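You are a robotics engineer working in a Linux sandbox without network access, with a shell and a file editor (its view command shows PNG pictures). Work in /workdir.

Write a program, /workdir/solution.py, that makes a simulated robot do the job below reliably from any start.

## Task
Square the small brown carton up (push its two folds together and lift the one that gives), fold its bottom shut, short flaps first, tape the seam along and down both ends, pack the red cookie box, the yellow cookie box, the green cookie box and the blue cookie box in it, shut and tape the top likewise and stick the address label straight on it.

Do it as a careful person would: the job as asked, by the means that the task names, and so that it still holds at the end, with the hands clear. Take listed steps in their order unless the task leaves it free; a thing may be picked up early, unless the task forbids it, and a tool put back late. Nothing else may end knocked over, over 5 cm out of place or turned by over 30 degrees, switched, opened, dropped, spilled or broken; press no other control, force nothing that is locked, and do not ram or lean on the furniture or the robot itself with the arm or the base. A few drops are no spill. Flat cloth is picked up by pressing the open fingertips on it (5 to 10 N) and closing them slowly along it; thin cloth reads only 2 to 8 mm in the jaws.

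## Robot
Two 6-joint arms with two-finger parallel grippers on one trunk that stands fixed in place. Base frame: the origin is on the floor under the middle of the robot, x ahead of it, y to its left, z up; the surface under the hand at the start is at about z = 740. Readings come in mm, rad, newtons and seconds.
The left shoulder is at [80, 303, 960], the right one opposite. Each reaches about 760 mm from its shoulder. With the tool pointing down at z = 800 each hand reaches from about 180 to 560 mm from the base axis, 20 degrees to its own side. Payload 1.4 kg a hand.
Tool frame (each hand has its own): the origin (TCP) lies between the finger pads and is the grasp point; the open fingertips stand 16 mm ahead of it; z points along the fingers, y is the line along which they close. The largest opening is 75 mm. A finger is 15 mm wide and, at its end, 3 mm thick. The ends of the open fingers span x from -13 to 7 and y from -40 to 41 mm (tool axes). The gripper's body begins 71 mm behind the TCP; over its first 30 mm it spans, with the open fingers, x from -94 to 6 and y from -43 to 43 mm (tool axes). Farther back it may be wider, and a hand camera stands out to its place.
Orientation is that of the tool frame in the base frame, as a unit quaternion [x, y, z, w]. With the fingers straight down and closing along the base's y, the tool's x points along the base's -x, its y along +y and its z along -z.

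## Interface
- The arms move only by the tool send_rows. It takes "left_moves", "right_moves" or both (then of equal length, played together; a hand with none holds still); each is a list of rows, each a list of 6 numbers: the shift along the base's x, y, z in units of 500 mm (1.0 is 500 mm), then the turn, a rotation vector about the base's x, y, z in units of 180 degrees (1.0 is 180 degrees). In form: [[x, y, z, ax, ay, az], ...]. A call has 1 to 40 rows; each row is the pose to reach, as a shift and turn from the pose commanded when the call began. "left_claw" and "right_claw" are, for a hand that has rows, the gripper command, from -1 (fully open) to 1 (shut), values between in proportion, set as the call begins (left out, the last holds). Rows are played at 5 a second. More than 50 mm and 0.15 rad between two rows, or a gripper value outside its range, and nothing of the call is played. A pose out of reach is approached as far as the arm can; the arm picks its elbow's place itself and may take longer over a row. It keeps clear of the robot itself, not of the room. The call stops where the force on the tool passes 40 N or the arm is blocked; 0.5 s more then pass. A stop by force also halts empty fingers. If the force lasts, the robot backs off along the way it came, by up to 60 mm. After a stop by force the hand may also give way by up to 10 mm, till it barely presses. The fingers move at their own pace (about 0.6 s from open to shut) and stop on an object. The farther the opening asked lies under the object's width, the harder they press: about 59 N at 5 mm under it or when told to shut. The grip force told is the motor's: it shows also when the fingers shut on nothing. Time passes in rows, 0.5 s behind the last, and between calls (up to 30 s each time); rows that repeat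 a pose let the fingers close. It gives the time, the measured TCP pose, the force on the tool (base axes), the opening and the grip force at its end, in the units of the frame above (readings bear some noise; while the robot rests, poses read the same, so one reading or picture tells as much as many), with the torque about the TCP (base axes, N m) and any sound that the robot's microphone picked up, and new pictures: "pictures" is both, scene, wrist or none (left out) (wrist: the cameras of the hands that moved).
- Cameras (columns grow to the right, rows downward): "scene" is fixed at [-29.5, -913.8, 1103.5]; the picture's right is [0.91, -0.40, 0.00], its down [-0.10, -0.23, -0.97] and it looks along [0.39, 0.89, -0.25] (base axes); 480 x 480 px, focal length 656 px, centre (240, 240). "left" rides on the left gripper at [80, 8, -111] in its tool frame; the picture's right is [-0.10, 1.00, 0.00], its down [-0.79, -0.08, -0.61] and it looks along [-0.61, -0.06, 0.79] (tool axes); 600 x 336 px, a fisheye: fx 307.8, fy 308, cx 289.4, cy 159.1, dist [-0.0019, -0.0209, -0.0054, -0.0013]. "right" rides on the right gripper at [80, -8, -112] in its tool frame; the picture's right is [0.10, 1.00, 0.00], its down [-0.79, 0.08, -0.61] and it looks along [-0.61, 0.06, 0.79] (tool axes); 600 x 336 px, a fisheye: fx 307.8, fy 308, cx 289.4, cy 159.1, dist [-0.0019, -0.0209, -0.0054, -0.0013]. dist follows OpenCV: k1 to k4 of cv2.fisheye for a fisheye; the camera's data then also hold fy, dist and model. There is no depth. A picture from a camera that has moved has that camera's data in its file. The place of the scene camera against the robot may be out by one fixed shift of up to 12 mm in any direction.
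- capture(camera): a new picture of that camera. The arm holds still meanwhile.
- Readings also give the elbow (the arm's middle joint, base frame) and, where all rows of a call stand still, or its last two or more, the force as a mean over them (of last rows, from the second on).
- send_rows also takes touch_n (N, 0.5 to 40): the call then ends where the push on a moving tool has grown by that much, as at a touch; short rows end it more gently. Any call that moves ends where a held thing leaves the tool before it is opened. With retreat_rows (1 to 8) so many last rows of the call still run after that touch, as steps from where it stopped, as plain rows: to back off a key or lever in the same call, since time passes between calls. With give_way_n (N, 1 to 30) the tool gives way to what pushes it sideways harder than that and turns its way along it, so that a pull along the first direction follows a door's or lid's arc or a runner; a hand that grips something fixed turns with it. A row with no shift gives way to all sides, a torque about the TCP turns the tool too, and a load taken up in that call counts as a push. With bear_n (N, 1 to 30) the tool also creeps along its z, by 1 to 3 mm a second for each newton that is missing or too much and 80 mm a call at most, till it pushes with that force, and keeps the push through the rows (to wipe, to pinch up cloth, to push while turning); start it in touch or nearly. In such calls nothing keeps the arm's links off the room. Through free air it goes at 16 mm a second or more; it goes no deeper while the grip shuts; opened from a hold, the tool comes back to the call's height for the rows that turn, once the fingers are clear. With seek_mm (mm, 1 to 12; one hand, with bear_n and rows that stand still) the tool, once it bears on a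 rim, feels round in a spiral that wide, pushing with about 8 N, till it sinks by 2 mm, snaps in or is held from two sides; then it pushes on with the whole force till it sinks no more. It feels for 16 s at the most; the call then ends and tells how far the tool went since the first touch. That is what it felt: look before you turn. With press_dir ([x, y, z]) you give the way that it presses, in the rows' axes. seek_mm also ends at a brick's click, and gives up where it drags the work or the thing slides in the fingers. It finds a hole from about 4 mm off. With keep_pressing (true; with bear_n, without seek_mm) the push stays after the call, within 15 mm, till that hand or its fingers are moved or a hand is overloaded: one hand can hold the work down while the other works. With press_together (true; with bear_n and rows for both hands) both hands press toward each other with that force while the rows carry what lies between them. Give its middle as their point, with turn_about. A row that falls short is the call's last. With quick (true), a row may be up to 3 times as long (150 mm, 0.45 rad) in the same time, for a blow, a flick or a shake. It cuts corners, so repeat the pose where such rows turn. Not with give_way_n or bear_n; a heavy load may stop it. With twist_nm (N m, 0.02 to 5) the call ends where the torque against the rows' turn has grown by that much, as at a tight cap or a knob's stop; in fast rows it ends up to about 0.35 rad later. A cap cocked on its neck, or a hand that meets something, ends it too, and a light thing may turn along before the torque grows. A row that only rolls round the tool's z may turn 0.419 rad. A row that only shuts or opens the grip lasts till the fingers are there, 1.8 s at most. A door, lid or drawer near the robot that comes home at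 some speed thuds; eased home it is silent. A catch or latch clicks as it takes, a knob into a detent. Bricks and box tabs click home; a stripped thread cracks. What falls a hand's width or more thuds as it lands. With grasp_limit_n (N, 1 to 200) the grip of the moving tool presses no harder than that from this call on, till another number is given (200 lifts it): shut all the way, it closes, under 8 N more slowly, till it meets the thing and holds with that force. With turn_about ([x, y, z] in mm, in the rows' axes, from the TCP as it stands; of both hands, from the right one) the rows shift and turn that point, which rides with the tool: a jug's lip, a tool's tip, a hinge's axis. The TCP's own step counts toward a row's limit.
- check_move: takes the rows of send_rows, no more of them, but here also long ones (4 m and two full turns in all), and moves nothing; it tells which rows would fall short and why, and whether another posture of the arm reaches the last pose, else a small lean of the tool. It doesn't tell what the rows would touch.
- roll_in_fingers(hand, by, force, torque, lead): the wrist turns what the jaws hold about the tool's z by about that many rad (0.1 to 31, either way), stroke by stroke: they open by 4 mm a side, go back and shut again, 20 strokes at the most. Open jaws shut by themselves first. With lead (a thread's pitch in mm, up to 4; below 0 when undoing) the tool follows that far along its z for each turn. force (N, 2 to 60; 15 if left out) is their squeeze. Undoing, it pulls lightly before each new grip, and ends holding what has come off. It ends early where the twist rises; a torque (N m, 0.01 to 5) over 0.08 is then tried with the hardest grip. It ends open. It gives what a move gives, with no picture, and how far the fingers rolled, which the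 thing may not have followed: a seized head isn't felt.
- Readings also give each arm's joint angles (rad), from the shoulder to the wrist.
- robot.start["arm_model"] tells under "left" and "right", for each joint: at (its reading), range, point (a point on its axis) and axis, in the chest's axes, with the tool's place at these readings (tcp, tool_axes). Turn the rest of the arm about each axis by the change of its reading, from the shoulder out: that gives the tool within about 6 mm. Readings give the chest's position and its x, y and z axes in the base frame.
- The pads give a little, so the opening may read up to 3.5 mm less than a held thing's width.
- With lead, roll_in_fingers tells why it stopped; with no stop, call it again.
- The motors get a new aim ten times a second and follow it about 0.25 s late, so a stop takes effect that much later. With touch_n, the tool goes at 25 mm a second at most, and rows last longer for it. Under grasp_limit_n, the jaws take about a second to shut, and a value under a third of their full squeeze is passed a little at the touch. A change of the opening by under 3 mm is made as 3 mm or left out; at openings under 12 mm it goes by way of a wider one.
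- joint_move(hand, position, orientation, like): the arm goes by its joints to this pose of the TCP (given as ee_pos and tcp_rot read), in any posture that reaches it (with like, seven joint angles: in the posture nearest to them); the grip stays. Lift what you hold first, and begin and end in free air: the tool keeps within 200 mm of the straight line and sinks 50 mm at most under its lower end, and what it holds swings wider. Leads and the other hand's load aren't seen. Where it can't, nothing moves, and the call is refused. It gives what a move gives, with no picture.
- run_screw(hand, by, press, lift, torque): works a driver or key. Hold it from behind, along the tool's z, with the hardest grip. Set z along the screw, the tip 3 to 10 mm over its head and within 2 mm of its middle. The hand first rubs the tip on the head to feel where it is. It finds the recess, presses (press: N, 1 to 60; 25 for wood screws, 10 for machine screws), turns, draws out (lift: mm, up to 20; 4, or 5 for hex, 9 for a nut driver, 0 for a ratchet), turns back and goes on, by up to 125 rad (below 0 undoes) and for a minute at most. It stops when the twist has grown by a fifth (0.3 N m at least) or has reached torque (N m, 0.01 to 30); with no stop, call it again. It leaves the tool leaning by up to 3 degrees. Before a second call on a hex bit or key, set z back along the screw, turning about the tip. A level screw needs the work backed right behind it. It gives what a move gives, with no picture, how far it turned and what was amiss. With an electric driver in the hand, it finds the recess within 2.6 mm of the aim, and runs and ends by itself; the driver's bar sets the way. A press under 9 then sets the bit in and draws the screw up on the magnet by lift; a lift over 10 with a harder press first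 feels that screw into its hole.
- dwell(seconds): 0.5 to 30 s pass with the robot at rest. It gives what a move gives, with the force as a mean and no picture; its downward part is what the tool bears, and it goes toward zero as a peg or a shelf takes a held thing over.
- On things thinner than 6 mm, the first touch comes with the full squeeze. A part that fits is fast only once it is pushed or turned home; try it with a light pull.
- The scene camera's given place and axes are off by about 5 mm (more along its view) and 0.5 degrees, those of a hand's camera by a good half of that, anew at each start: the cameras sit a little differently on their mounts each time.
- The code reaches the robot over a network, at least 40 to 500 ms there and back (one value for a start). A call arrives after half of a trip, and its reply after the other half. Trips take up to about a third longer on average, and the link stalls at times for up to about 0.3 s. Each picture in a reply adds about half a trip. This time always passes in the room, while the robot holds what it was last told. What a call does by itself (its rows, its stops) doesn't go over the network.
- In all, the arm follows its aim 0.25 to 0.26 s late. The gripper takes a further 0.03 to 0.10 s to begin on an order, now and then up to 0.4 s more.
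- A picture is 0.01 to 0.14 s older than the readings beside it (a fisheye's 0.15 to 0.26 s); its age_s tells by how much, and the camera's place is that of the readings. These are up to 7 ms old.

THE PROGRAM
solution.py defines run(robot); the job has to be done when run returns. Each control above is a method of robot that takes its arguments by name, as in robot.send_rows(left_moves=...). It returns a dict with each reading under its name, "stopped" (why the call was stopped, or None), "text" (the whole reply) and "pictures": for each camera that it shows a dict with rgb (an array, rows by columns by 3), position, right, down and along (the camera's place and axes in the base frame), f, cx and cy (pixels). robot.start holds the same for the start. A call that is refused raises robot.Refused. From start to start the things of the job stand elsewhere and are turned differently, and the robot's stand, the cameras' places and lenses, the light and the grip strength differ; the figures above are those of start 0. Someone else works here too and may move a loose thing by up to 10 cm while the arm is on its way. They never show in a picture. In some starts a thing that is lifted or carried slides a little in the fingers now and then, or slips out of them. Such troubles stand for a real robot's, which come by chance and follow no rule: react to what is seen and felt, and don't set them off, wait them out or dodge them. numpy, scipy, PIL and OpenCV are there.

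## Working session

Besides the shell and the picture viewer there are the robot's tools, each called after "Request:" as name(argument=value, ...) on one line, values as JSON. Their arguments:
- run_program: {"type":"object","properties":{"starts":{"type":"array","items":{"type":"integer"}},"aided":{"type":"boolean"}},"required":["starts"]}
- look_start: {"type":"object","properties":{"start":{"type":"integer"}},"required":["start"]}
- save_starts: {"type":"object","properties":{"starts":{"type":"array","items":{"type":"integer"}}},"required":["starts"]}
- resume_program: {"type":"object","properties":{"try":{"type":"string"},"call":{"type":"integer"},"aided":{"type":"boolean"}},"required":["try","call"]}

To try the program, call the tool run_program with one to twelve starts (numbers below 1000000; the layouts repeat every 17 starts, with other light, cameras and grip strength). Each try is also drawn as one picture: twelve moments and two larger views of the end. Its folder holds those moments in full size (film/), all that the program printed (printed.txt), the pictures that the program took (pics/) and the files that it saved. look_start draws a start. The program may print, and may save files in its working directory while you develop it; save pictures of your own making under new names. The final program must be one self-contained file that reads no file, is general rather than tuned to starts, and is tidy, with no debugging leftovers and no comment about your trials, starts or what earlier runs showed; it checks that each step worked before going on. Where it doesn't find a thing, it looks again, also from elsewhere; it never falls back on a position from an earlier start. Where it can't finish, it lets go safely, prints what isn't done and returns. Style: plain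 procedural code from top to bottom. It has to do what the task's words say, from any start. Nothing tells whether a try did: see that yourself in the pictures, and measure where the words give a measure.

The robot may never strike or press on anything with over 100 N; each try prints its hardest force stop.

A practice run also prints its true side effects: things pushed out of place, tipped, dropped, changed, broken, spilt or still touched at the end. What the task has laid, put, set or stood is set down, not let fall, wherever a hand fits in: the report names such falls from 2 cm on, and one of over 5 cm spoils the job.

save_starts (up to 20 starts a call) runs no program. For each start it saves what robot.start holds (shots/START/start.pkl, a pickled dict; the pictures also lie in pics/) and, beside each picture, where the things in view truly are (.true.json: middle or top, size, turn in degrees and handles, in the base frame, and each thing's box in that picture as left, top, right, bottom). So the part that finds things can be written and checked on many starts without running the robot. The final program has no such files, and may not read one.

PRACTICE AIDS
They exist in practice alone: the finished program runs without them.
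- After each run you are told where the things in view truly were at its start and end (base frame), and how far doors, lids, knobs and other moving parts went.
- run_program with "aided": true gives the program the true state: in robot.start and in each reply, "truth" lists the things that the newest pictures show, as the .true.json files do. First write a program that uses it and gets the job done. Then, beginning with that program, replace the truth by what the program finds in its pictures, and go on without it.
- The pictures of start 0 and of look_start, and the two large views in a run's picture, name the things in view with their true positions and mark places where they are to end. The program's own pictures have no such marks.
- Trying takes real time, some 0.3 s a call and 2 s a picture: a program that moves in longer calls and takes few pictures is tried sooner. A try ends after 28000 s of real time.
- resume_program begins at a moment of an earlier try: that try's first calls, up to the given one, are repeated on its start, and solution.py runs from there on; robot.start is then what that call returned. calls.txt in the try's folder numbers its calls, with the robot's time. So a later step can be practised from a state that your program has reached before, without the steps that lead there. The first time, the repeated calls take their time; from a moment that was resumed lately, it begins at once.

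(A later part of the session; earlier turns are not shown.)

```bash
cd /workdir && cat m/e_pose.py dev/dev.py dev/p.py tools/mk.py tools/l tools/o
```

```text
# ---------------------------------------------------------------- the carton's shape, and poses of the hands

RIGHT, FAR, LEFT, NEAR = 0, 90, 180, 270
ROLLER = vec(142, -52, 0)
GUN_BALLS = np.array([(x, -18, 0, 15) for x in range(-140, -20, 22)] + [(142, -52, z, 11.5) for z in (-18, 0, 18)]
                     + [(*heading(yaw)[:2] * 34 + (35, 8), z, 22) for yaw in range(0, 360, 45) for z in (-12, 12)]
                     + [(110, -28, z, 18) for z in (-12, 12)])


def flap_point(hinge, out, fold, radius, off):
    """A point at a radius from a flap's hinge and off its inner face, and the flap's outward normal."""
    R = rz(out) @ ry(-fold)
    return hinge + R @ vec(off, 0, radius), R[:, 0]


def hinge_of(place, side, along=0):
    """A point on the upper hinge of the wall that faces side degrees off the carton's long axis."""
    long_wall = side % 180 != 0
    return spot((place[0], place[1], place[2] + side), 75 if long_wall else 100, along, CARTON['rim'] - 3 * (not long_wall))


def standing_carton(place, folds=(0, 0, 0, 0), shear=0):
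    """Walls and upper flaps, with the flaps' folds in the order of the sides 0, 90, 180 and 270."""
    boxes = []
    for k, fold in enumerate(folds):
        long_wall = k % 2
        out = place[2] + 90 * k + shear * (not long_wall)
        hinge = spot(place, up=CARTON['rim'] - 3 * (not long_wall)) + heading(place[2] + 90 * k + shear * long_wall) * (100, 75)[long_wall]
        half = (75, 100)[long_wall]
        height = hinge[2] - TABLE
        boxes.append((hinge + heading(out) * 1.5 - Z * height / 2, rz(out), vec(1.5, half, height / 2)))
        boxes.append((flap_point(hinge, out, fold, 37.5, 1.5)[0], rz(out) @ ry(-fold), vec(1.5, half - 3, 37.5)))
    return boxes


def pinch(hand, hinge, out, fold, slant, radius):
    """Pose that pinches a flap at a radius from its hinge, the fingers slanted along the flap from the hand's side."""
    R = rz(out) @ ry(-fold) @ rx(-SIDE[hand] * slant)
    return flap_point(hinge, out, fold, radius, 1.5)[0], R @ axes(-Z, Y * SIDE[hand])


def gun_axes(way, lift):
    """Axes of the upright gun that rolls toward the yaw way, its handle leading at the angle lift."""
    return rz(way) @ ry(-lift) @ np.c_[-X, Z, Y]


def gun_pose(roller, R, push=np.zeros(3)):
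    """Pose of the right hand that bears the gun with its roller here, pushing with this force."""
    origin = roller - R @ ROLLER
    pose = origin + R @ GUN['grip'][0], R @ GUN['grip'][1]
    return pushing('right', pose, (origin + R @ vec(14, -3, 0), 5 * Z), (roller, push))


def hold_gun(grip):
    GUN['grip'] = grip
    ARM['right']['load'] = np.c_[(GUN_BALLS[:, :3] - grip[0]) @ grip[1], GUN_BALLS[:, 3]]


import pickle, base64, zlib, time, traceback
np.set_printoptions(precision=1, suppress=True, linewidth=190)
DEV = dict(n=0, T={}, now={}, off=False, fits=[], opt=OPTIONS, resume=RESUME_DATA, saved={}, low={}, views=[], nfit=0)
def fmt(a): return ('%.1f' % a if abs(a) >= 2 else '%.2f' % a) if isinstance(a, (float, np.floating)) else ' '.join(str(a).split()).replace('[ ', '[')
def log(*a):
    s = '#%d ' % DEV['n'] + ' '.join(map(fmt, a))
    if DEV['off']: print(s)
    else: open('log.txt', 'a').write(s + '\n')
def why(h, q, w=None):
    names = list(SOLID) + ['arm']; g = {k: round(float(clearance(h, q, w, [x for x in names if x != k]))) for k in names}
    return {k: v for k, v in sorted(g.items(), key=lambda x: x[1])[:2]}
def watch(h, pose):
    s = slack(h, pose)
    if s < min(3, DEV['low'].get(h, (9,))[0]): DEV['low'][h] = (s, np.degrees(joints(h, pose)).round())
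def show_fit(views, boxes, found):
    ims = []
    for v, (m, e, n, _) in list(zip(views, found))[-(99 if DEV['off'] else 4):]:
        im = v['rgb'].copy(); im[v['open'] < .5] //= 2
        for p in e: cv2.circle(im, np.round(p).astype(int).tolist(), 2, (255, 0, 255), -1)
        for p in pixels(v, mark_points(boxes, m)[0]): cv2.circle(im, np.round(p).astype(int).tolist(), 1, (0, 255, 0), -1)
        ims.append(im)
    DEV['fits'] = ims
    if not DEV['off'] and ims:
        DEV['nfit'] += 1; cv2.imwrite('fit%03d_%02d.jpg' % (DEV['n'], DEV['nfit'] % 100), np.hstack(ims)[..., ::-1])
def _note(r):
    if r.get('truth') is not None:
        DEV['now'] = {t['name'].replace('small brown carton', 'c').replace(' cookie box', '').replace('red tape ', '').replace('address ', '').strip(): {k: v for k, v in t.items() if k != 'box'} for t in r['truth']}; DEV['T'].update(DEV['now'])
_ask = ask
def keep(): DEV['saved'][-DEV['n'] - 1] = zlib.compress(pickle.dumps(dict(STORES(), n=DEV['n'], T=DEV['T'], step=DEV.get('step'))))
def ask(control, **a):
    if not DEV['off']: keep()
    r = _ask(control, **a); DEV['n'] += 1; _note(r)
    odd = [k + ': ' + str(r[k]) for k in r if not k.startswith(('left_', 'right_', 'chest', 'left joints', 'right joints', 'stop')) and k not in ('t', 'text', 'pictures', 'truth', 'taken')]
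    if odd or r['stopped']: log('!', r['stopped'] or '', *odd)
    for h, v in DEV['low'].items(): log('low slack', h, *v)
    DEV['low'] = {}
    return r
_develop = develop
def develop(hand, picture):
    if not DEV['off']: DEV['views'].append((DEV['n'], hand, dict(picture, rgb=cv2.imencode('.png', picture['rgb'])[1]), {k: v for k, v in NOW.items() if k not in ('pictures', 'truth', 'text', 'arm_model')}, dict(DEV['T'])))
    return _develop(hand, picture)
def truth(name):
    t = DEV['T'].get(name)
    return t and '%s%s y%s t%s' % ('' if name in DEV['now'] else '(old)', vec(*t['centre']), t.get('yaw'), t.get('tilt'))
STORES = lambda: {k: v for k, v in globals().items() if k in ('ARM', 'PLACE', 'SOLID', 'CARTON', 'GUN', 'ROOM')}
def run(robot):
    begin(robot); _note(robot.start); first = 0
    if DEV['resume']:
        st = pickle.loads(zlib.decompress(base64.b64decode(DEV['resume'])))
        for k, v in STORES().items(): v.clear(); v.update(st.get(k, {}))
        DEV['n'] = st['n']; DEV['T'] = {**st['T'], **DEV['T']}; first = DEV['opt'].get('first', st['step'])
    try:
        for k in range(first, len(STEPS) + 1):
            DEV['step'] = k; DEV['saved'][k] = pickle.dumps(dict(STORES(), n=DEV['n'], T=DEV['T'], step=k))
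            if k == len(STEPS) or k == DEV['opt'].get('stop'): print('OK to', k, '#', DEV['n']); break
            log('==', k, STEPS[k][0], 't %.0f cpu %.0f' % (NOW['t'], time.process_time())); STEPS[k][1](*STEPS[k][2:])
        if 'probe' in globals(): probe()
    except Exception as e:
        log(traceback.format_exc()[-700:] if not isinstance(e, RuntimeError) else 'FAIL %s %s' % (e, [f.name for f in traceback.extract_tb(e.__traceback__)][1:])); print('FAIL', k, '#', DEV['n'], str(e)[:100])
    keep(); pickle.dump((DEV['saved'], DEV['views'], STORES()), open('state.pkl', 'wb'))
def tplace(name):
    T = DEV['T']
    if name == 'flat':
        if 'c' not in T: return None
        p = vec(*T['c']['centre'][:2], T['c']['yaw']); return vec(*spot(p, 75)[:2], p[2])
    t = T.get({'leaflet': 'carton leaflet'}.get(name, name))
    return t and vec(*t['centre'][:2], t['yaw'] + 90 * (name in ('label', 'leaflet')))
def miss(name, place):
    t = tplace(name)
    if t is None: return ''
    d = place[:3] - t; d[2] = wrap(d[2], 180 if name in COOKIES else 360); return 'miss ' + fmt(d)
def tcarton():
    T = DEV['T']
    if 'c left wall' not in T or 'c right wall' not in T: return None
    a, b = vec(*T['c left wall']['centre']), vec(*T['c right wall']['centre']); return (a + b) / 2, yaw_of(b - a)
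def state(tag='', hands=HANDS):
    T = DEV['now']; o = []
    for h in hands:
        d = where(h)[0] + 16 * where(h)[1][:, 2] - aim(h)[0] - 16 * aim(h)[1][:, 2]
        o.append('%s d%s F%s w%.0f' % (h[0], fmt(d.round().astype(int)), fmt(np.round(NOW[h + '_ft_force']).astype(int)), opening(h)))
    if 'c left wall' in T and 'c right wall' in T: o.append('mid %s y%.0f' % (fmt(tcarton()[0].round().astype(int)), tcarton()[1]))
    if 'c' in T: o.append('t%s' % T['c']['tilt'])
    w = [T[k]['now'] if k != 'c back wall' else 180 - T[k]['now'] for k in ('c left wall', 'c right wall', 'c back wall') if k in T]
    if w: o.append('th%.0f' % w[0])
    o += [k.split()[1][0].upper() + k.split()[2][0] + '%.0f' % T[k]['now'] for k in sorted(T) if 'flap' in k and abs(T[k]['now']) > 2.5 and (abs(T[k]['now'] - 90) > 2.5 or CARTON.get('rim') == 175 or 'top' in k)]
    if not DEV.get('dry'): log(tag, *o)
def probe():
    for (lp,lr,lw),rr in (((8,-35,0),30),((0,-28,0),30),((0,-3,0),30),((0,-11,75),30),((8,-35,0),42),((0,-3,0),42),((0,-45,0),30)):
        c,a=tcarton(); place=vec(c[0],c[1],a)
        def L(push=0,back=0):
            point=spot(place,-179-back,0,1); R=ori(a+90,lp,lr); return pushing('left',tip(point-lw/2*R[:,1],R),(point,heading(a)*push-Z*push/5))
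        def Rr(z,push=0,press=0,back=0):
            point=spot(place,173+back,0,z); R=ori(a+90,8,rr); return pushing('right',tip(point+14*R[:,1],R),(point,-heading(a)*push-Z*press))
        travel('left',above(L(back=14),30),jaw=lw); travel('right',above(Rr(1,back=16),30),jaw=28)
        move({'left':L(back=14),'right':Rr(1,back=16)},{'left':L(3),'right':Rr(1,3,1)},{'left':L(9),'right':Rr(1,9,2)},step=6,hold=1)
        o=[]
        for F in (9,12,15,18,22):
            move({'left':L(F),'right':Rr(13,F)},step=5,hold=1); th=DEV['T']['c left wall']['now']; o.append((F,th,tcarton()[0][2]))
            if th>3: break
        log((lp,lr,lw),rr,' '.join('%d:%.1f/%.0f'%x for x in o))
        move({'left':L(3),'right':Rr(1,3)},{'left':L(back=14),'right':Rr(1,back=16)},{'left':above(L(back=14),30),'right':Rr(30,back=16)},step=10); log('rest',DEV['T']['c left wall']['now'])
# mk.py [try=090_start0 step=3] [stop=5] [probe=file] | final
import sys,glob,pickle,zlib,base64
o=dict(a.split('=') for a in sys.argv[1:] if '=' in a)
src=''.join(open(f).read() for f in sorted(glob.glob('/workdir/m/*.py')))
if 'final' in sys.argv:
    src=''.join(l for l in src.splitlines(True) if not l.rstrip().endswith('#D')).rstrip()+'\n'
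else:
    res='None'
    if 'try' in o:
        b=pickle.load(open(f"/workdir/runs/{o['try']}/state.pkl",'rb'))[0]; b=b[int(o['step'])] if 'step' in o else zlib.decompress(b[-1-int(o['call'])])
        res=repr(base64.b64encode(zlib.compress(b)).decode()); print('resume',o['try'],'call',pickle.loads(b)['n'])
    src+=open('/workdir/dev/dev.py').read().replace('RESUME_DATA',res).replace('OPTIONS',repr({k:int(v) for k,v in o.items() if k in ('stop','first')}))
    if 'probe' in o: src+=open('/workdir/dev/'+o['probe']+'.py').read()
compile(src,'solution.py','exec'); open('/workdir/solution.py','w').write(src)
#!/bin/bash
# l TRY FROM [TO]: log lines of calls FROM..TO
awk -v a=${2:-0} -v b=${3:-9999} '{n=substr($1,2)+0} (substr($1,1,1)!="#"||(n>=a&&n<=b))' /workdir/runs/$1/log.txt | cut -c1-${W:-170} | head -${N:-50}
#!/bin/bash
# run an offline script with capped output
python3 ${1:-/tmp/a.py} 2>&1 | cut -c1-${W:-190} | head -${N:-45}
```

```bash
cd /workdir && cat m/a_geo.py | grep -v '^$' 
```

```text
"""Erects, tapes, fills, shuts and labels a small carton with two arms.
Lengths are in mm, forces in N, joint angles in rad and all other angles in degrees.
A pose is (position, axes), a place is (x, y, yaw) and a box is (centre, axes, half size).
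"""
import cv2
import numpy as np
from scipy.ndimage import map_coordinates
from scipy.optimize import least_squares
from scipy.spatial.transform import Rotation
HANDS = ('left', 'right')
OTHER = {'left': 'right', 'right': 'left'}
SIDE = {'left': 1, 'right': -1}
TABLE = 740.
X, Y, Z = np.eye(3)
DOWN = np.diag([-1., 1, -1])
# ---------------------------------------------------------------- geometry
def vec(*values):
    return np.array(values, float)
def length(v):
    return np.linalg.norm(v, axis=-1)
def unit(v):
    return v / length(v)[..., None]
def wrap(angle, period=360):
    return (angle + period / 2) % period - period / 2
def spin(axis, radians):
    """Rotation matrices about one coordinate axis."""
    i, j = (axis + 1) % 3, (axis + 2) % 3
    R = np.zeros(np.shape(radians) + (3, 3))
    R[..., axis, axis] = 1
    R[..., i, i] = R[..., j, j] = np.cos(radians)
    R[..., j, i] = np.sin(radians)
    R[..., i, j] = -R[..., j, i]
    return R
def rx(angle):
    return spin(0, np.radians(angle))
def ry(angle):
    return spin(1, np.radians(angle))
def rz(angle):
    return spin(2, np.radians(angle))
def heading(yaw):
    return rz(yaw)[..., 0]
def yaw_of(v):
    return np.degrees(np.arctan2(v[1], v[0]))
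def rotvec(R):
    return Rotation.from_matrix(R).as_rotvec()
def rotation(v):
    return Rotation.from_rotvec(v).as_matrix()
def ori(yaw=0, pitch=0, roll=0):
    """Tool axes: fingers down, then tipped to the left by roll, ahead by pitch and turned by yaw."""
    return rz(yaw) @ ry(-pitch) @ rx(roll) @ DOWN
def axes(z, x):
    z = unit(z)
    x = unit(x - z * (x @ z))
    return np.c_[x, np.cross(z, x), z]
def tip(point, R):
    """The pose that has the fingertips at this point."""
    return point - 16 * R[:, 2], R
def above(pose, height):
    return pose[0] + Z * height, pose[1]
def behind(pose, distance):
    return pose[0] - pose[1][:, 2] * distance, pose[1]
def spot(place, along=0, across=0, up=0):
    """A point given in the axes of a place on the table."""
    return vec(place[0], place[1], TABLE) + rz(place[2]) @ vec(along, across, up)
def block(place, centre, size):
    return spot(place, *centre), rz(place[2]), vec(*size) / 2
def box_distance(points, box):
    d = np.abs((points - box[0]) @ box[1]) - box[2]
    return length(np.maximum(d, 0)) + np.minimum(d.max(-1), 0)
def between(a, b, s):
    """The pose, with its joint preload, at the fraction s of the way from a to b."""
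    return a[0] + (b[0] - a[0]) * s, rotation(rotvec(b[1] @ a[1].T) * s) @ a[1], a[2] + (b[2] - a[2]) * s
# ---------------------------------------------------------------- arm model
LOW = np.radians([-148, -42, 28, -88, 2, -118])
HIGH = np.radians([173, 118, 175, 88, 178, 118])
JOINT_AXES = (2, 1, 1, 1, 2, 0)
JOINT_ZERO = np.radians([0, 0, 90, 0, 90, 0])
LINKS = np.array([(20, 0, 0), (0, 0, 264), (245, 0, 60), (74, 0, 0), (35.3, 0, 0), (131, 0, -44)])
STIFFNESS = vec(80, 80, 80, 10, 10, 10) * 1000
FRICTION = np.radians([.25, .6, .55, .4, .45, .35])
FINGER = np.array([(16, 2.5, -7), (4, 3.5, -15), (-8, 5, -25), (-18, 9, -35), (-36, 17, -55), (-52, 25, -97),
                   (-65, 25, -97)])
def shoulder(hand):
    return vec(60, 300 * SIDE[hand], 960)
def senses(hand):
    return vec(-SIDE[hand], 1, 1, 1, SIDE[hand], -SIDE[hand])
def frames(hand, q):
    """Poses of the six links and, last, of the tool; q may hold many sets of joint angles."""
    angles = (q - JOINT_ZERO) * senses(hand)
    p, R, out = shoulder(hand), np.eye(3), []
    for k in range(6):
        R = R @ spin(JOINT_AXES[k], angles[..., k])
        out.append((p, R))
        p = p + R @ LINKS[k]
    return out + [(p, R @ ry(90))]
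def solve(hand, p, R):
    """Joint angles for a tool pose; beyond its reach the arm comes out stretched, outside its limits."""
    w = p - 166.3 * R[:, 2] - 44 * R[:, 0] - shoulder(hand)
    swing = np.arctan2(w[1], w[0])
    R = spin(2, -swing) @ R
    yaw, pitch = np.arcsin(np.clip(R[1, 2], -1, 1)), np.arctan2(-R[2, 2], R[0, 2])
    r, z = np.hypot(w[0], w[1]) - 20 - 74 * np.cos(pitch), w[2] + 74 * np.sin(pitch)
    upper, fore = length(LINKS[1:3])
    elbow = np.arccos(np.clip((r * r + z * z - upper ** 2 - fore ** 2) / (2 * upper * fore), -1, 1))
    q2 = np.arctan2(r, z) - np.arctan2(fore * np.sin(elbow), upper + fore * np.cos(elbow))
    q3 = elbow + np.arctan2(60, 245) - np.pi / 2
    rest = (spin(1, pitch) @ spin(2, yaw)).T @ R
    angles = vec(swing, q2, q3, wrap(pitch - q2 - q3, 2 * np.pi), yaw, np.arctan2(rest[2, 1], rest[1, 1]))
    return angles * senses(hand) + JOINT_ZERO
def finger_points(opening, side):
    return np.array([(x, side * (opening / 2 + y), z) for z, thick, back in FINGER for x in (back, 7) for y in (0, thick)])
def hand_balls(opening):
    """Balls (x, y, z, radius) that fill the gripper and its camera, in the tool's axes."""
    balls = [(x, side * (opening + thick) / 2, z, thick / 2) for z, thick, back in FINGER[:-1] for side in (1, -1)
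             for x in np.linspace(back + thick / 2, 7 - thick / 2, 2 + int(-back / 40))]
    balls += [(x, y, -77, 13) for x in (-85, -58, -32, -5) for y in (-31, 0, 31)]
    balls += [(-44, 0, z, 31) for z in (-110, -135, -160, -185)]
    return np.array(balls + [(-84, 0, -105, 14), (15, 0, -125, 8), (50, 0, -125, 8), (90, 0, -124, 23)])
def carried(pose, balls):
    """Balls given in a pose's axes, in the base frame."""
    centres = pose[0][..., None, :] + balls[:, :3] @ np.swapaxes(pose[1], -1, -2)
    return np.concatenate([centres, np.broadcast_to(balls[:, 3:], centres.shape[:-1] + (1,))], -1)
def arm_balls(links):
    """Balls that fill the upper arm, and those that fill the forearm and wrist."""
    upper = carried(links[1], np.array([(0, 0, z, 45) for z in (0, 55, 110, 165, 215, 264)]))
    fore = carried(links[2], np.array([(x, 0, 60, 40) for x in (50, 100, 150, 200, 245)]))
    wrist = carried(links[3], np.array([(40, 0, 40, 36), (74, 0, 60, 38)]))
    return upper, np.concatenate([fore, wrist], -2)
def ball_gap(a, b):
    gaps = length(a[..., :, None, :3] - b[..., None, :, :3]) - a[..., :, None, 3] - b[..., None, :, 3]
    return gaps.min((-1, -2))
```

```bash
cd /workdir && sed -n '/^def flapP/,$p' src/lib1.py | cut -c1-260 | head -120; cat dev/off.py dev/d1.py
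```

```text
def flapP(h, hinge, a, lean, ob=0, d=42):
    f = rz(a) @ V(np.sin(rad(lean)), 0, -np.cos(rad(lean)))
    return np.asarray(hinge, float) - d * f, flapR(h, a, lean, ob)
def foldtip(hinge, out, ang, r, off):
    a = rad(ang); along = Z * np.cos(a) - out * np.sin(a); nrm = out * np.cos(a) + Z * np.sin(a)
    return hinge + r * along + off * nrm, nrm
ROL = V(142, -52, 0)
def gunR(m, e):
    e = rad(e); gx = -(m * np.cos(e) + Z * np.sin(e)); gy = -m * np.sin(e) + Z * np.cos(e)
    return np.c_[gx, gy, np.cross(gx, gy)]
def guntool(pr, G, gx, p): return pr + G @ (V(gx, -18, 0) - ROL), G @ ori(0, p)
def gs(tag=''):
    t = S['now'].get('red tape gun'); print('#%d' % S['n'], tag, t and {k: v for k, v in t.items() if k not in ('name', 'box')})
cloud = handpts
def apart(l, r, wl=0, wr=0):
    from scipy.spatial import cKDTree
    return float(cKDTree(l[0] + cloud(wl) @ l[1].T).query(r[0] + cloud(wr) @ r[1].T)[0].min())
def shortP(h,ang,d,r=55,off=5,F=0,b=50,up=0,roll=0):
    T=S['T']; c,a=cframe(); u=az(a); e=az(a+T['c left wall']['now']); g=1 if h=='left' else -1; out=g*np.cross(Z,e)
    hinge=V(*T['c %s wall'%h]['centre'])+e*(75-d); hinge[2]=912
    t,nn=foldtip(hinge,out,ang,r,off); t=t+Z*up
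    return bearing(h,*tip(t,ori(a if g>0 else a+180,b,g*roll)),[(t,-F*nn)])
def up(h,d): p,R=S['aim'][h][:2]; return p+Z*d,R
def back(h,d): p,R=S['aim'][h][:2]; return p-R[:,2]*d,R
def short(h,c,a,d0,d1,hold,top=150,wait=0):
    g=1 if h=='left' else -1; u=az(a); n=az(a+90); o='right' if g>0 else 'left'
    def P(x,r,off=0,M=0,up=0,w=75):
        t,nn=foldtip(c-g*100*u+n*(75-np.interp(x,(45,110),(d0,d1)))-2*Z,-g*u,x,r,off+3); t=t+Z*up
        R=ori(a+90,np.interp(x,(90,150),(15,8)),-g*np.interp(x,(90,150),(25,14))); F=-M/r*nn
        return {h:bearing(h,*tip(t-g*w/2*R[:,1],R),[(t,F)]),o:bearing(o,*hold,[(hold[0],-F*V(1,1,0)-3*Z)])}
    jgo(**{h:P(0,45,off=20,up=60)[h],h+'_claw':-1})
    go(**P(0,45,off=8),hold=1); rep(h)
    for x,r in ((5,47),(20,50),(35,54),(50,56),(70,54),(88,48)):
        go(**P(x,r,M=190),hold=1,step=6); rep(h)
    for w in (45,15):
        go(**P(92,48,M=190,w=w),**{h+'_claw':jaw(w)},hold=1,step=8); rep(h)
    for x,r in ((110,48),(130,46),(top,45)):
        go(**P(x,r,M=190,w=15),hold=1,step=8); rep(h)
    if wait: call('dwell',seconds=wait)
    seq([P(x,48,w=15) for x in (135,110,85)]+[P(70,45,up=75,w=15)],step=15); rep(h)
def panels(c,a,A=0,B=0,L=0,R=0,walls=True):
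    u=az(a); n=az(a+90); c=np.asarray(c,float); P={}
    for k,out,half,dist,ang,dz in (('A',-n,100,75,A,0),('B',n,100,75,B,0),('L',-u,72,100,L,-3),('R',u,72,100,R,-3)):
        t,nn=foldtip(c+out*dist+Z*dz,out,ang,37.5,1.5); al=unit(t-(c+out*dist+Z*dz)-1.5*nn)
        P[k]=(t,np.c_[np.cross(al,nn),al,nn],V(half,37.5,1.5))
        if walls: P['w'+k]=(c+out*(dist+1.5)+Z*(dz-50),np.c_[np.cross(Z,out),Z,out],V(half,50,1.5))
    return P
def dense(w=0):
    P=[]
    pr=np.array(((16,2.5,-7),(4,3.5,-15),(-8,5,-25),(-18,9,-35),(-36,17,-55),(-46,22,-75),(-52,25,-97),(-65,25,-97)))[::-1]
    for z in np.arange(16,-66,-4.):
        t,xb=np.interp(z,pr[:,0],pr[:,1]),np.interp(z,pr[:,0],pr[:,2])
        P+=[(x,s*y,z) for s in (1,-1) for y in (w/2,w/2+t) for x in np.linspace(xb,7,2+int(-xb/6))]
    return np.r_[np.array(P),[p for p in handpts(w) if p[2]<-66]]
def gaps(pose,P,w=0,skip=0):
    H=dense(w); H=H[H[:,2]<=16-skip]; X=pose[0]+H@pose[1].T
    return {k:round(float(boxdist(X,*b).min())) for k,b in P.items()}
def tracker(h,c,a):
    p0,R0=meas(h); ut=R0.T@az(a); c=np.array(c,float)
    def now():
        p,R=meas(h); v=R@ut; d=(np.degrees(np.arctan2(v[1],v[0]))-a+180)%360-180
        x=p+rz(d)@(c-p0); x[2]=c[2]
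        return x,a+d
    return now
def fold(h,o,where,side,dist,along,top,M,Rf,down=2):
    hold=S['aim'][o][:2]
    def P(x,r,off=0,M=0,up=0,w=75):
        c,a=where(); out=az(a+side); H=c+dist*out+az(a+side+90)*along
        t,nn=foldtip(H,out,x,r,off+3); t=t+Z*up; R=Rf(a+side,x); F=-M/r*nn; s=np.sign(R[:,1]@out)
        return {h:bearing(h,*tip(t-s*w/2*R[:,1],R),[(t,F)]),o:bearing(o,*hold,[(t,-F*V(1,1,0)),(hold[0],-down*Z)])}
    def angle(w=75):
        c,a=where(); out=az(a+side); p,R=meas(h); d=p+16*R[:,2]+np.sign(R[:,1]@out)*w/2*R[:,1]-c-dist*out
        r=np.hypot(d@out,d[2]); return np.degrees(np.arctan2(-d@out,d[2])+3/r),r
    jgo(**{h:P(0,45,off=22,up=60)[h],h+'_claw':-1}); go(**P(0,45,off=12),hold=1); rep(h)
    x=0
    for k in range(16):
        go(**P(x,np.interp(x,(0,50,90),(47,56,48)),M=M),hold=1,step=6)
        got,r=angle(); print('   aim %d got %.0f r %.0f M %.0f'%(x,got,r,M),where()[0],round(where()[1],1)); rep(h)
        if got>top-4: break
        M=np.clip(M+4*(x-got),100,500); x=min(top,max(got,0)+18)
    return P,M
def G(c,a,b,F=0,ob=75,e=94,d=58):
    H=c+az(a+90)*76.5+az(a)*e
    p,R=flapP('right',H,a+90,b,ob,d); return bearing('right',p,R,[(H,-F*Z)])
def bar(c,a,along,beyond,h,F=0,pitch=80):
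    R=ori(a+90,pitch); t=c+az(a)*along+az(a+90)*beyond+Z*(3+h)
    return bearing('left',t-R@V(7,0,16),R,[(t,-F*Z)])
def gpose(pr,Gm,F=0*Z):
    dp,dR=S['ingun']; o=pr-Gm@ROL
    return bearing('right',o+Gm@dp,Gm@dR,[(o+Gm@V(14,-3,0),5*Z),(pr,F)])
def gmeas():
    dp,dR=S['ingun']; p,R=meas('right'); Gm=R@dR.T; o=p-Gm@dp
    return o+Gm@ROL,Gm,o
def takegun(gx=-48,pitch=25):
    t=S['T']['red tape gun']; Gm=rz(t['yaw']); c=V(*t['centre'])
    p=c+Gm@V(gx,-18,0); p[2]=769; R=Gm@ori(0,pitch)
    jgo(right=(p-80*R[:,2]+20*Z,R),right_claw=-0.4)
    path(right=[(p-50*R[:,2],R),(p,R)],step=15,hold=2); claw('right',1,3)
    t=S['T']['red tape gun']; Gm=rz(t['yaw']); c=V(*t['centre']); p,R=meas('right')
    S['ingun']=(Gm.T@(p-c),Gm.T@R); S['gun0']=(c,Gm); print(S['ingun'][0])
    go(right=gpose(c+Gm@ROL+Z*130,Gm),step=20)
def gr(c,a,tag=''):
    pr,Gm,o=gmeas(); m=az(a); d=pr-c; t=S['now'].get('red tape gun')
    e=np.degrees(np.arctan2(-Gm[2,0],-Gm[:,0]@m)); f=force('right')
    cs('%s rol %s e%.0f ln%.0f F%s d%s'%(tag,V(d@m,d@az(a+90),d[2]).round(),e,np.degrees(np.arcsin(Gm[2,2])),V(f@m,f@az(a+90),f[2]+5).round(),t and (V(*t['centre'])-o).round()))
def pads(c,a,s,h,F=0,Fm=0,yaw=-5,pitch=40):
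    t=c+az(a)*s+Z*(h+4); return bearing('left',*tip(t,ori(yaw,pitch)),[(t,-F*Z+Fm*az(a))])
def inside():
    t=S['T']['c inside']; return V(*t['top']),t['yaw']
def sq(h,c,b,half,phi,F=0,tau=40):
    g=1 if h=='left' else -1; inn=az(b-90*g); d=az(b)*np.cos(rad(phi))-Z*np.sin(rad(phi))
    R=axes(inn*np.cos(rad(tau))+d*np.sin(rad(tau)),inn); t=c-inn*(half+4)
    return bearing(h,*tip(t,R),[(t,F*inn)])
def lp(e,a,beta,ob,s=1,d=14):
    F=rz(a)@ry(beta); z=F@az(ob); R=axes(z,s*np.cross(F[:,2],z))
    return tip(e+F[:,0]*d,R)
def ls(tag=''):
    t=S['now'].get('address label'); print('#%d'%S['n'],tag,t and {k:v for k,v in t.items() if k not in ('name','box')},force('right'))
def lookat(h,c,eye,yaw):
    d=unit(c-eye); R=axes(d,-az(yaw)) if abs(d[2])>.95 else axes(d,-Z); R=R@ry(37.6); return eye-R@V(80,0,-112),R
# offline use: exec(open('/workdir/dev/off.py').read())
import glob,pickle,time,sys,os
for _f in sorted(glob.glob('/workdir/m/*.py')): exec(compile(open(_f).read(),_f,'exec'))
np.set_printoptions(precision=1, suppress=True, linewidth=190)
exec(compile(open('/workdir/dev/dev.py').read().replace('RESUME_DATA','None').replace('OPTIONS','{}'),'dev.py','exec'))
DEV['off']=True
class _R: pass
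def setup(s=0):
    r=_R(); r.start=pickle.load(open(f'/workdir/shots/{s}/start.pkl','rb')); begin(r)
setup()
def mont(ims,c=2,s=1,out='/workdir/view/a.png'):
    ims=[cv2.resize(np.ascontiguousarray(i if i.ndim==3 else np.dstack([np.clip(i*255,0,255)]*3)).astype(np.uint8),None,fx=s,fy=s,interpolation=cv2.INTER_AREA) for i in ims]
    ims+=[ims[0]*0]*(-len(ims)%c)
    cv2.imwrite(out,np.vstack([np.hstack(ims[i:i+c]) for i in range(0,len(ims),c)])[...,::-1])
def dq(h,pose): return np.degrees(joints(h,pose)).round()
def load(t,lo=0,hi=1e9,step=None,call=None):
    saved,raw,st=pickle.load(open(glob.glob(f'/workdir/runs/{t}/state.pkl')[-1],'rb'))
    if step is not None: st=pickle.loads(saved[step])
    if call is not None: st=pickle.loads(zlib.decompress(saved[-1-call]))
    DEV['T']=st.get('T',{})
    for k,v in STORES().items(): v.clear(); v.update(st.get(k,{}))
    out=[]
    for n,h,p,now,T in raw:
        if lo<=n<=hi:
            NOW.update(now); v=develop(h,dict(p,rgb=cv2.imdecode(p['rgb'],1))); v.update(n=n,T=T); out.append(v); DEV['T']=T
    return out
class Dry:
    "a robot that does exactly what it is told"
    def send_rows(self,**a):
        r={k:v for k,v in NOW.items() if k.startswith(('left_','right_','t'))}; r.update(stopped=None,text='')
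        for h in HANDS:
            if h+'_moves' in a:
                p,R,_=ARM[h]['sent']; row=np.array(a[h+'_moves'][-1]); p=p+row[:3]*500; R=rotation(row[3:]*np.pi)@R
                r[h+'_ee_pos']=p; r[h+'_tcp_rot']=Rotation.from_matrix(R).as_quat()
                if h in DEV['lastpose']: r[h+'_joint angles']=np.insert(joints(h,DEV['lastpose'][h]),2,0)
            if h+'_claw' in a: r[h+'_opening']=max((1-a[h+'_claw'])*37.5,DEV.get('held',2))
        o=[]
        for h,L in DEV['track'].items():
            q=np.array([joints(h,p) for p in L]); w=r[h+'_opening']; names=list(SOLID)+['arm']
            g={k:round(float(clearance(h,q,w,[x for x in names if x!=k]).min())) for k in names}
            if len(DEV['track'])==2: g['arm']=round(min(float(ball_gap(*[np.concatenate(body(k,joints(k,DEV['track'][k][i]),r[k+'_opening'])) for k in HANDS]))-25 for i in range(len(L))))
            m=np.degrees(np.minimum(q-LOW,HIGH-q).min(0)); g={k:v for k,v in g.items() if v<DEV.get('thr',15) and k not in DEV.get('mute',())}
            if m.min()<DEV.get('sthr',12) or g: o.append('%s J%d:%.0f %s'%(h[0],m.argmin()+1,m.min(),' '.join('%s=%d'%x for x in g.items())))
        DEV['track']={}
        if o:
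            f=[f for f in traceback.extract_stack() if '/m/' in f.filename and 'b_arm' not in f.filename]
            print('  ',f and '%s:%d'%(f[-1].name,f[-1].lineno),' | '.join(o))
        return r
def dry(**k):
    global watch
    ROBOT['link']=Dry(); DEV.update(dry=True,track={},lastpose={},**k)
    def watch(h,pose): DEV['track'].setdefault(h,[]).append(pose); DEV['lastpose'][h]=pose
    for h in HANDS: NOW[h+'_joint angles']=np.insert(joints(h,aim(h)),2,0)
def scene(s,leaf=(680,50,0)):
    sys.path.insert(0,'/workdir/tools'); from lay import layout
    setup(); T=layout(s)
    for c in COOKIES: t=T[c+' cookie box']; put(c,(*t['centre'][:2],t['yaw']))
    t=T.get('red tape gun',dict(centre=(400,-270),yaw=8)); put('gun',(*t['centre'][:2],t['yaw'])); GUN['home']=PLACE['gun']
    t=T['address label']; put('label',(*t['centre'][:2],t['yaw']+90)); put('leaflet',leaf)
    t=T.get('small brown carton',dict(centre=(430,80),yaw=-90)); put('flat',(*spot((*t['centre'][:2],t['yaw']),75)[:2],t['yaw']))
    SOLID['wall']=[block((0,0,0),(0,800*s,500),(3000,400,1000)) for s in (1,-1)]
    mark_table()
    for h in HANDS: ARM[h].update(aim=home(h)+(0,),sent=home(h)+(0,))
exec(open('/workdir/dev/off.py').read())
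def sight(n,*a): return PLACE[n]
def confirm(*a): return True
def look(h): return None
def find(*a): return 1
def fit(views,c,shape,start,*a): return vec(*start),1
def truth(n): return ''
LEAF={0:(650,85,-3),1:(740,50,0),3:(690,50,0),4:(820,100,0),5:(758,156,0),6:(720,0,0),7:(676,-30,0),8:(810,50,0),9:(713,125,0),10:(670,50,0),11:(770,50,0),12:(800,50,0),13:(650,-76,0),14:(720,50,0),15:(800,43,5),16:(830,100,0)}
```

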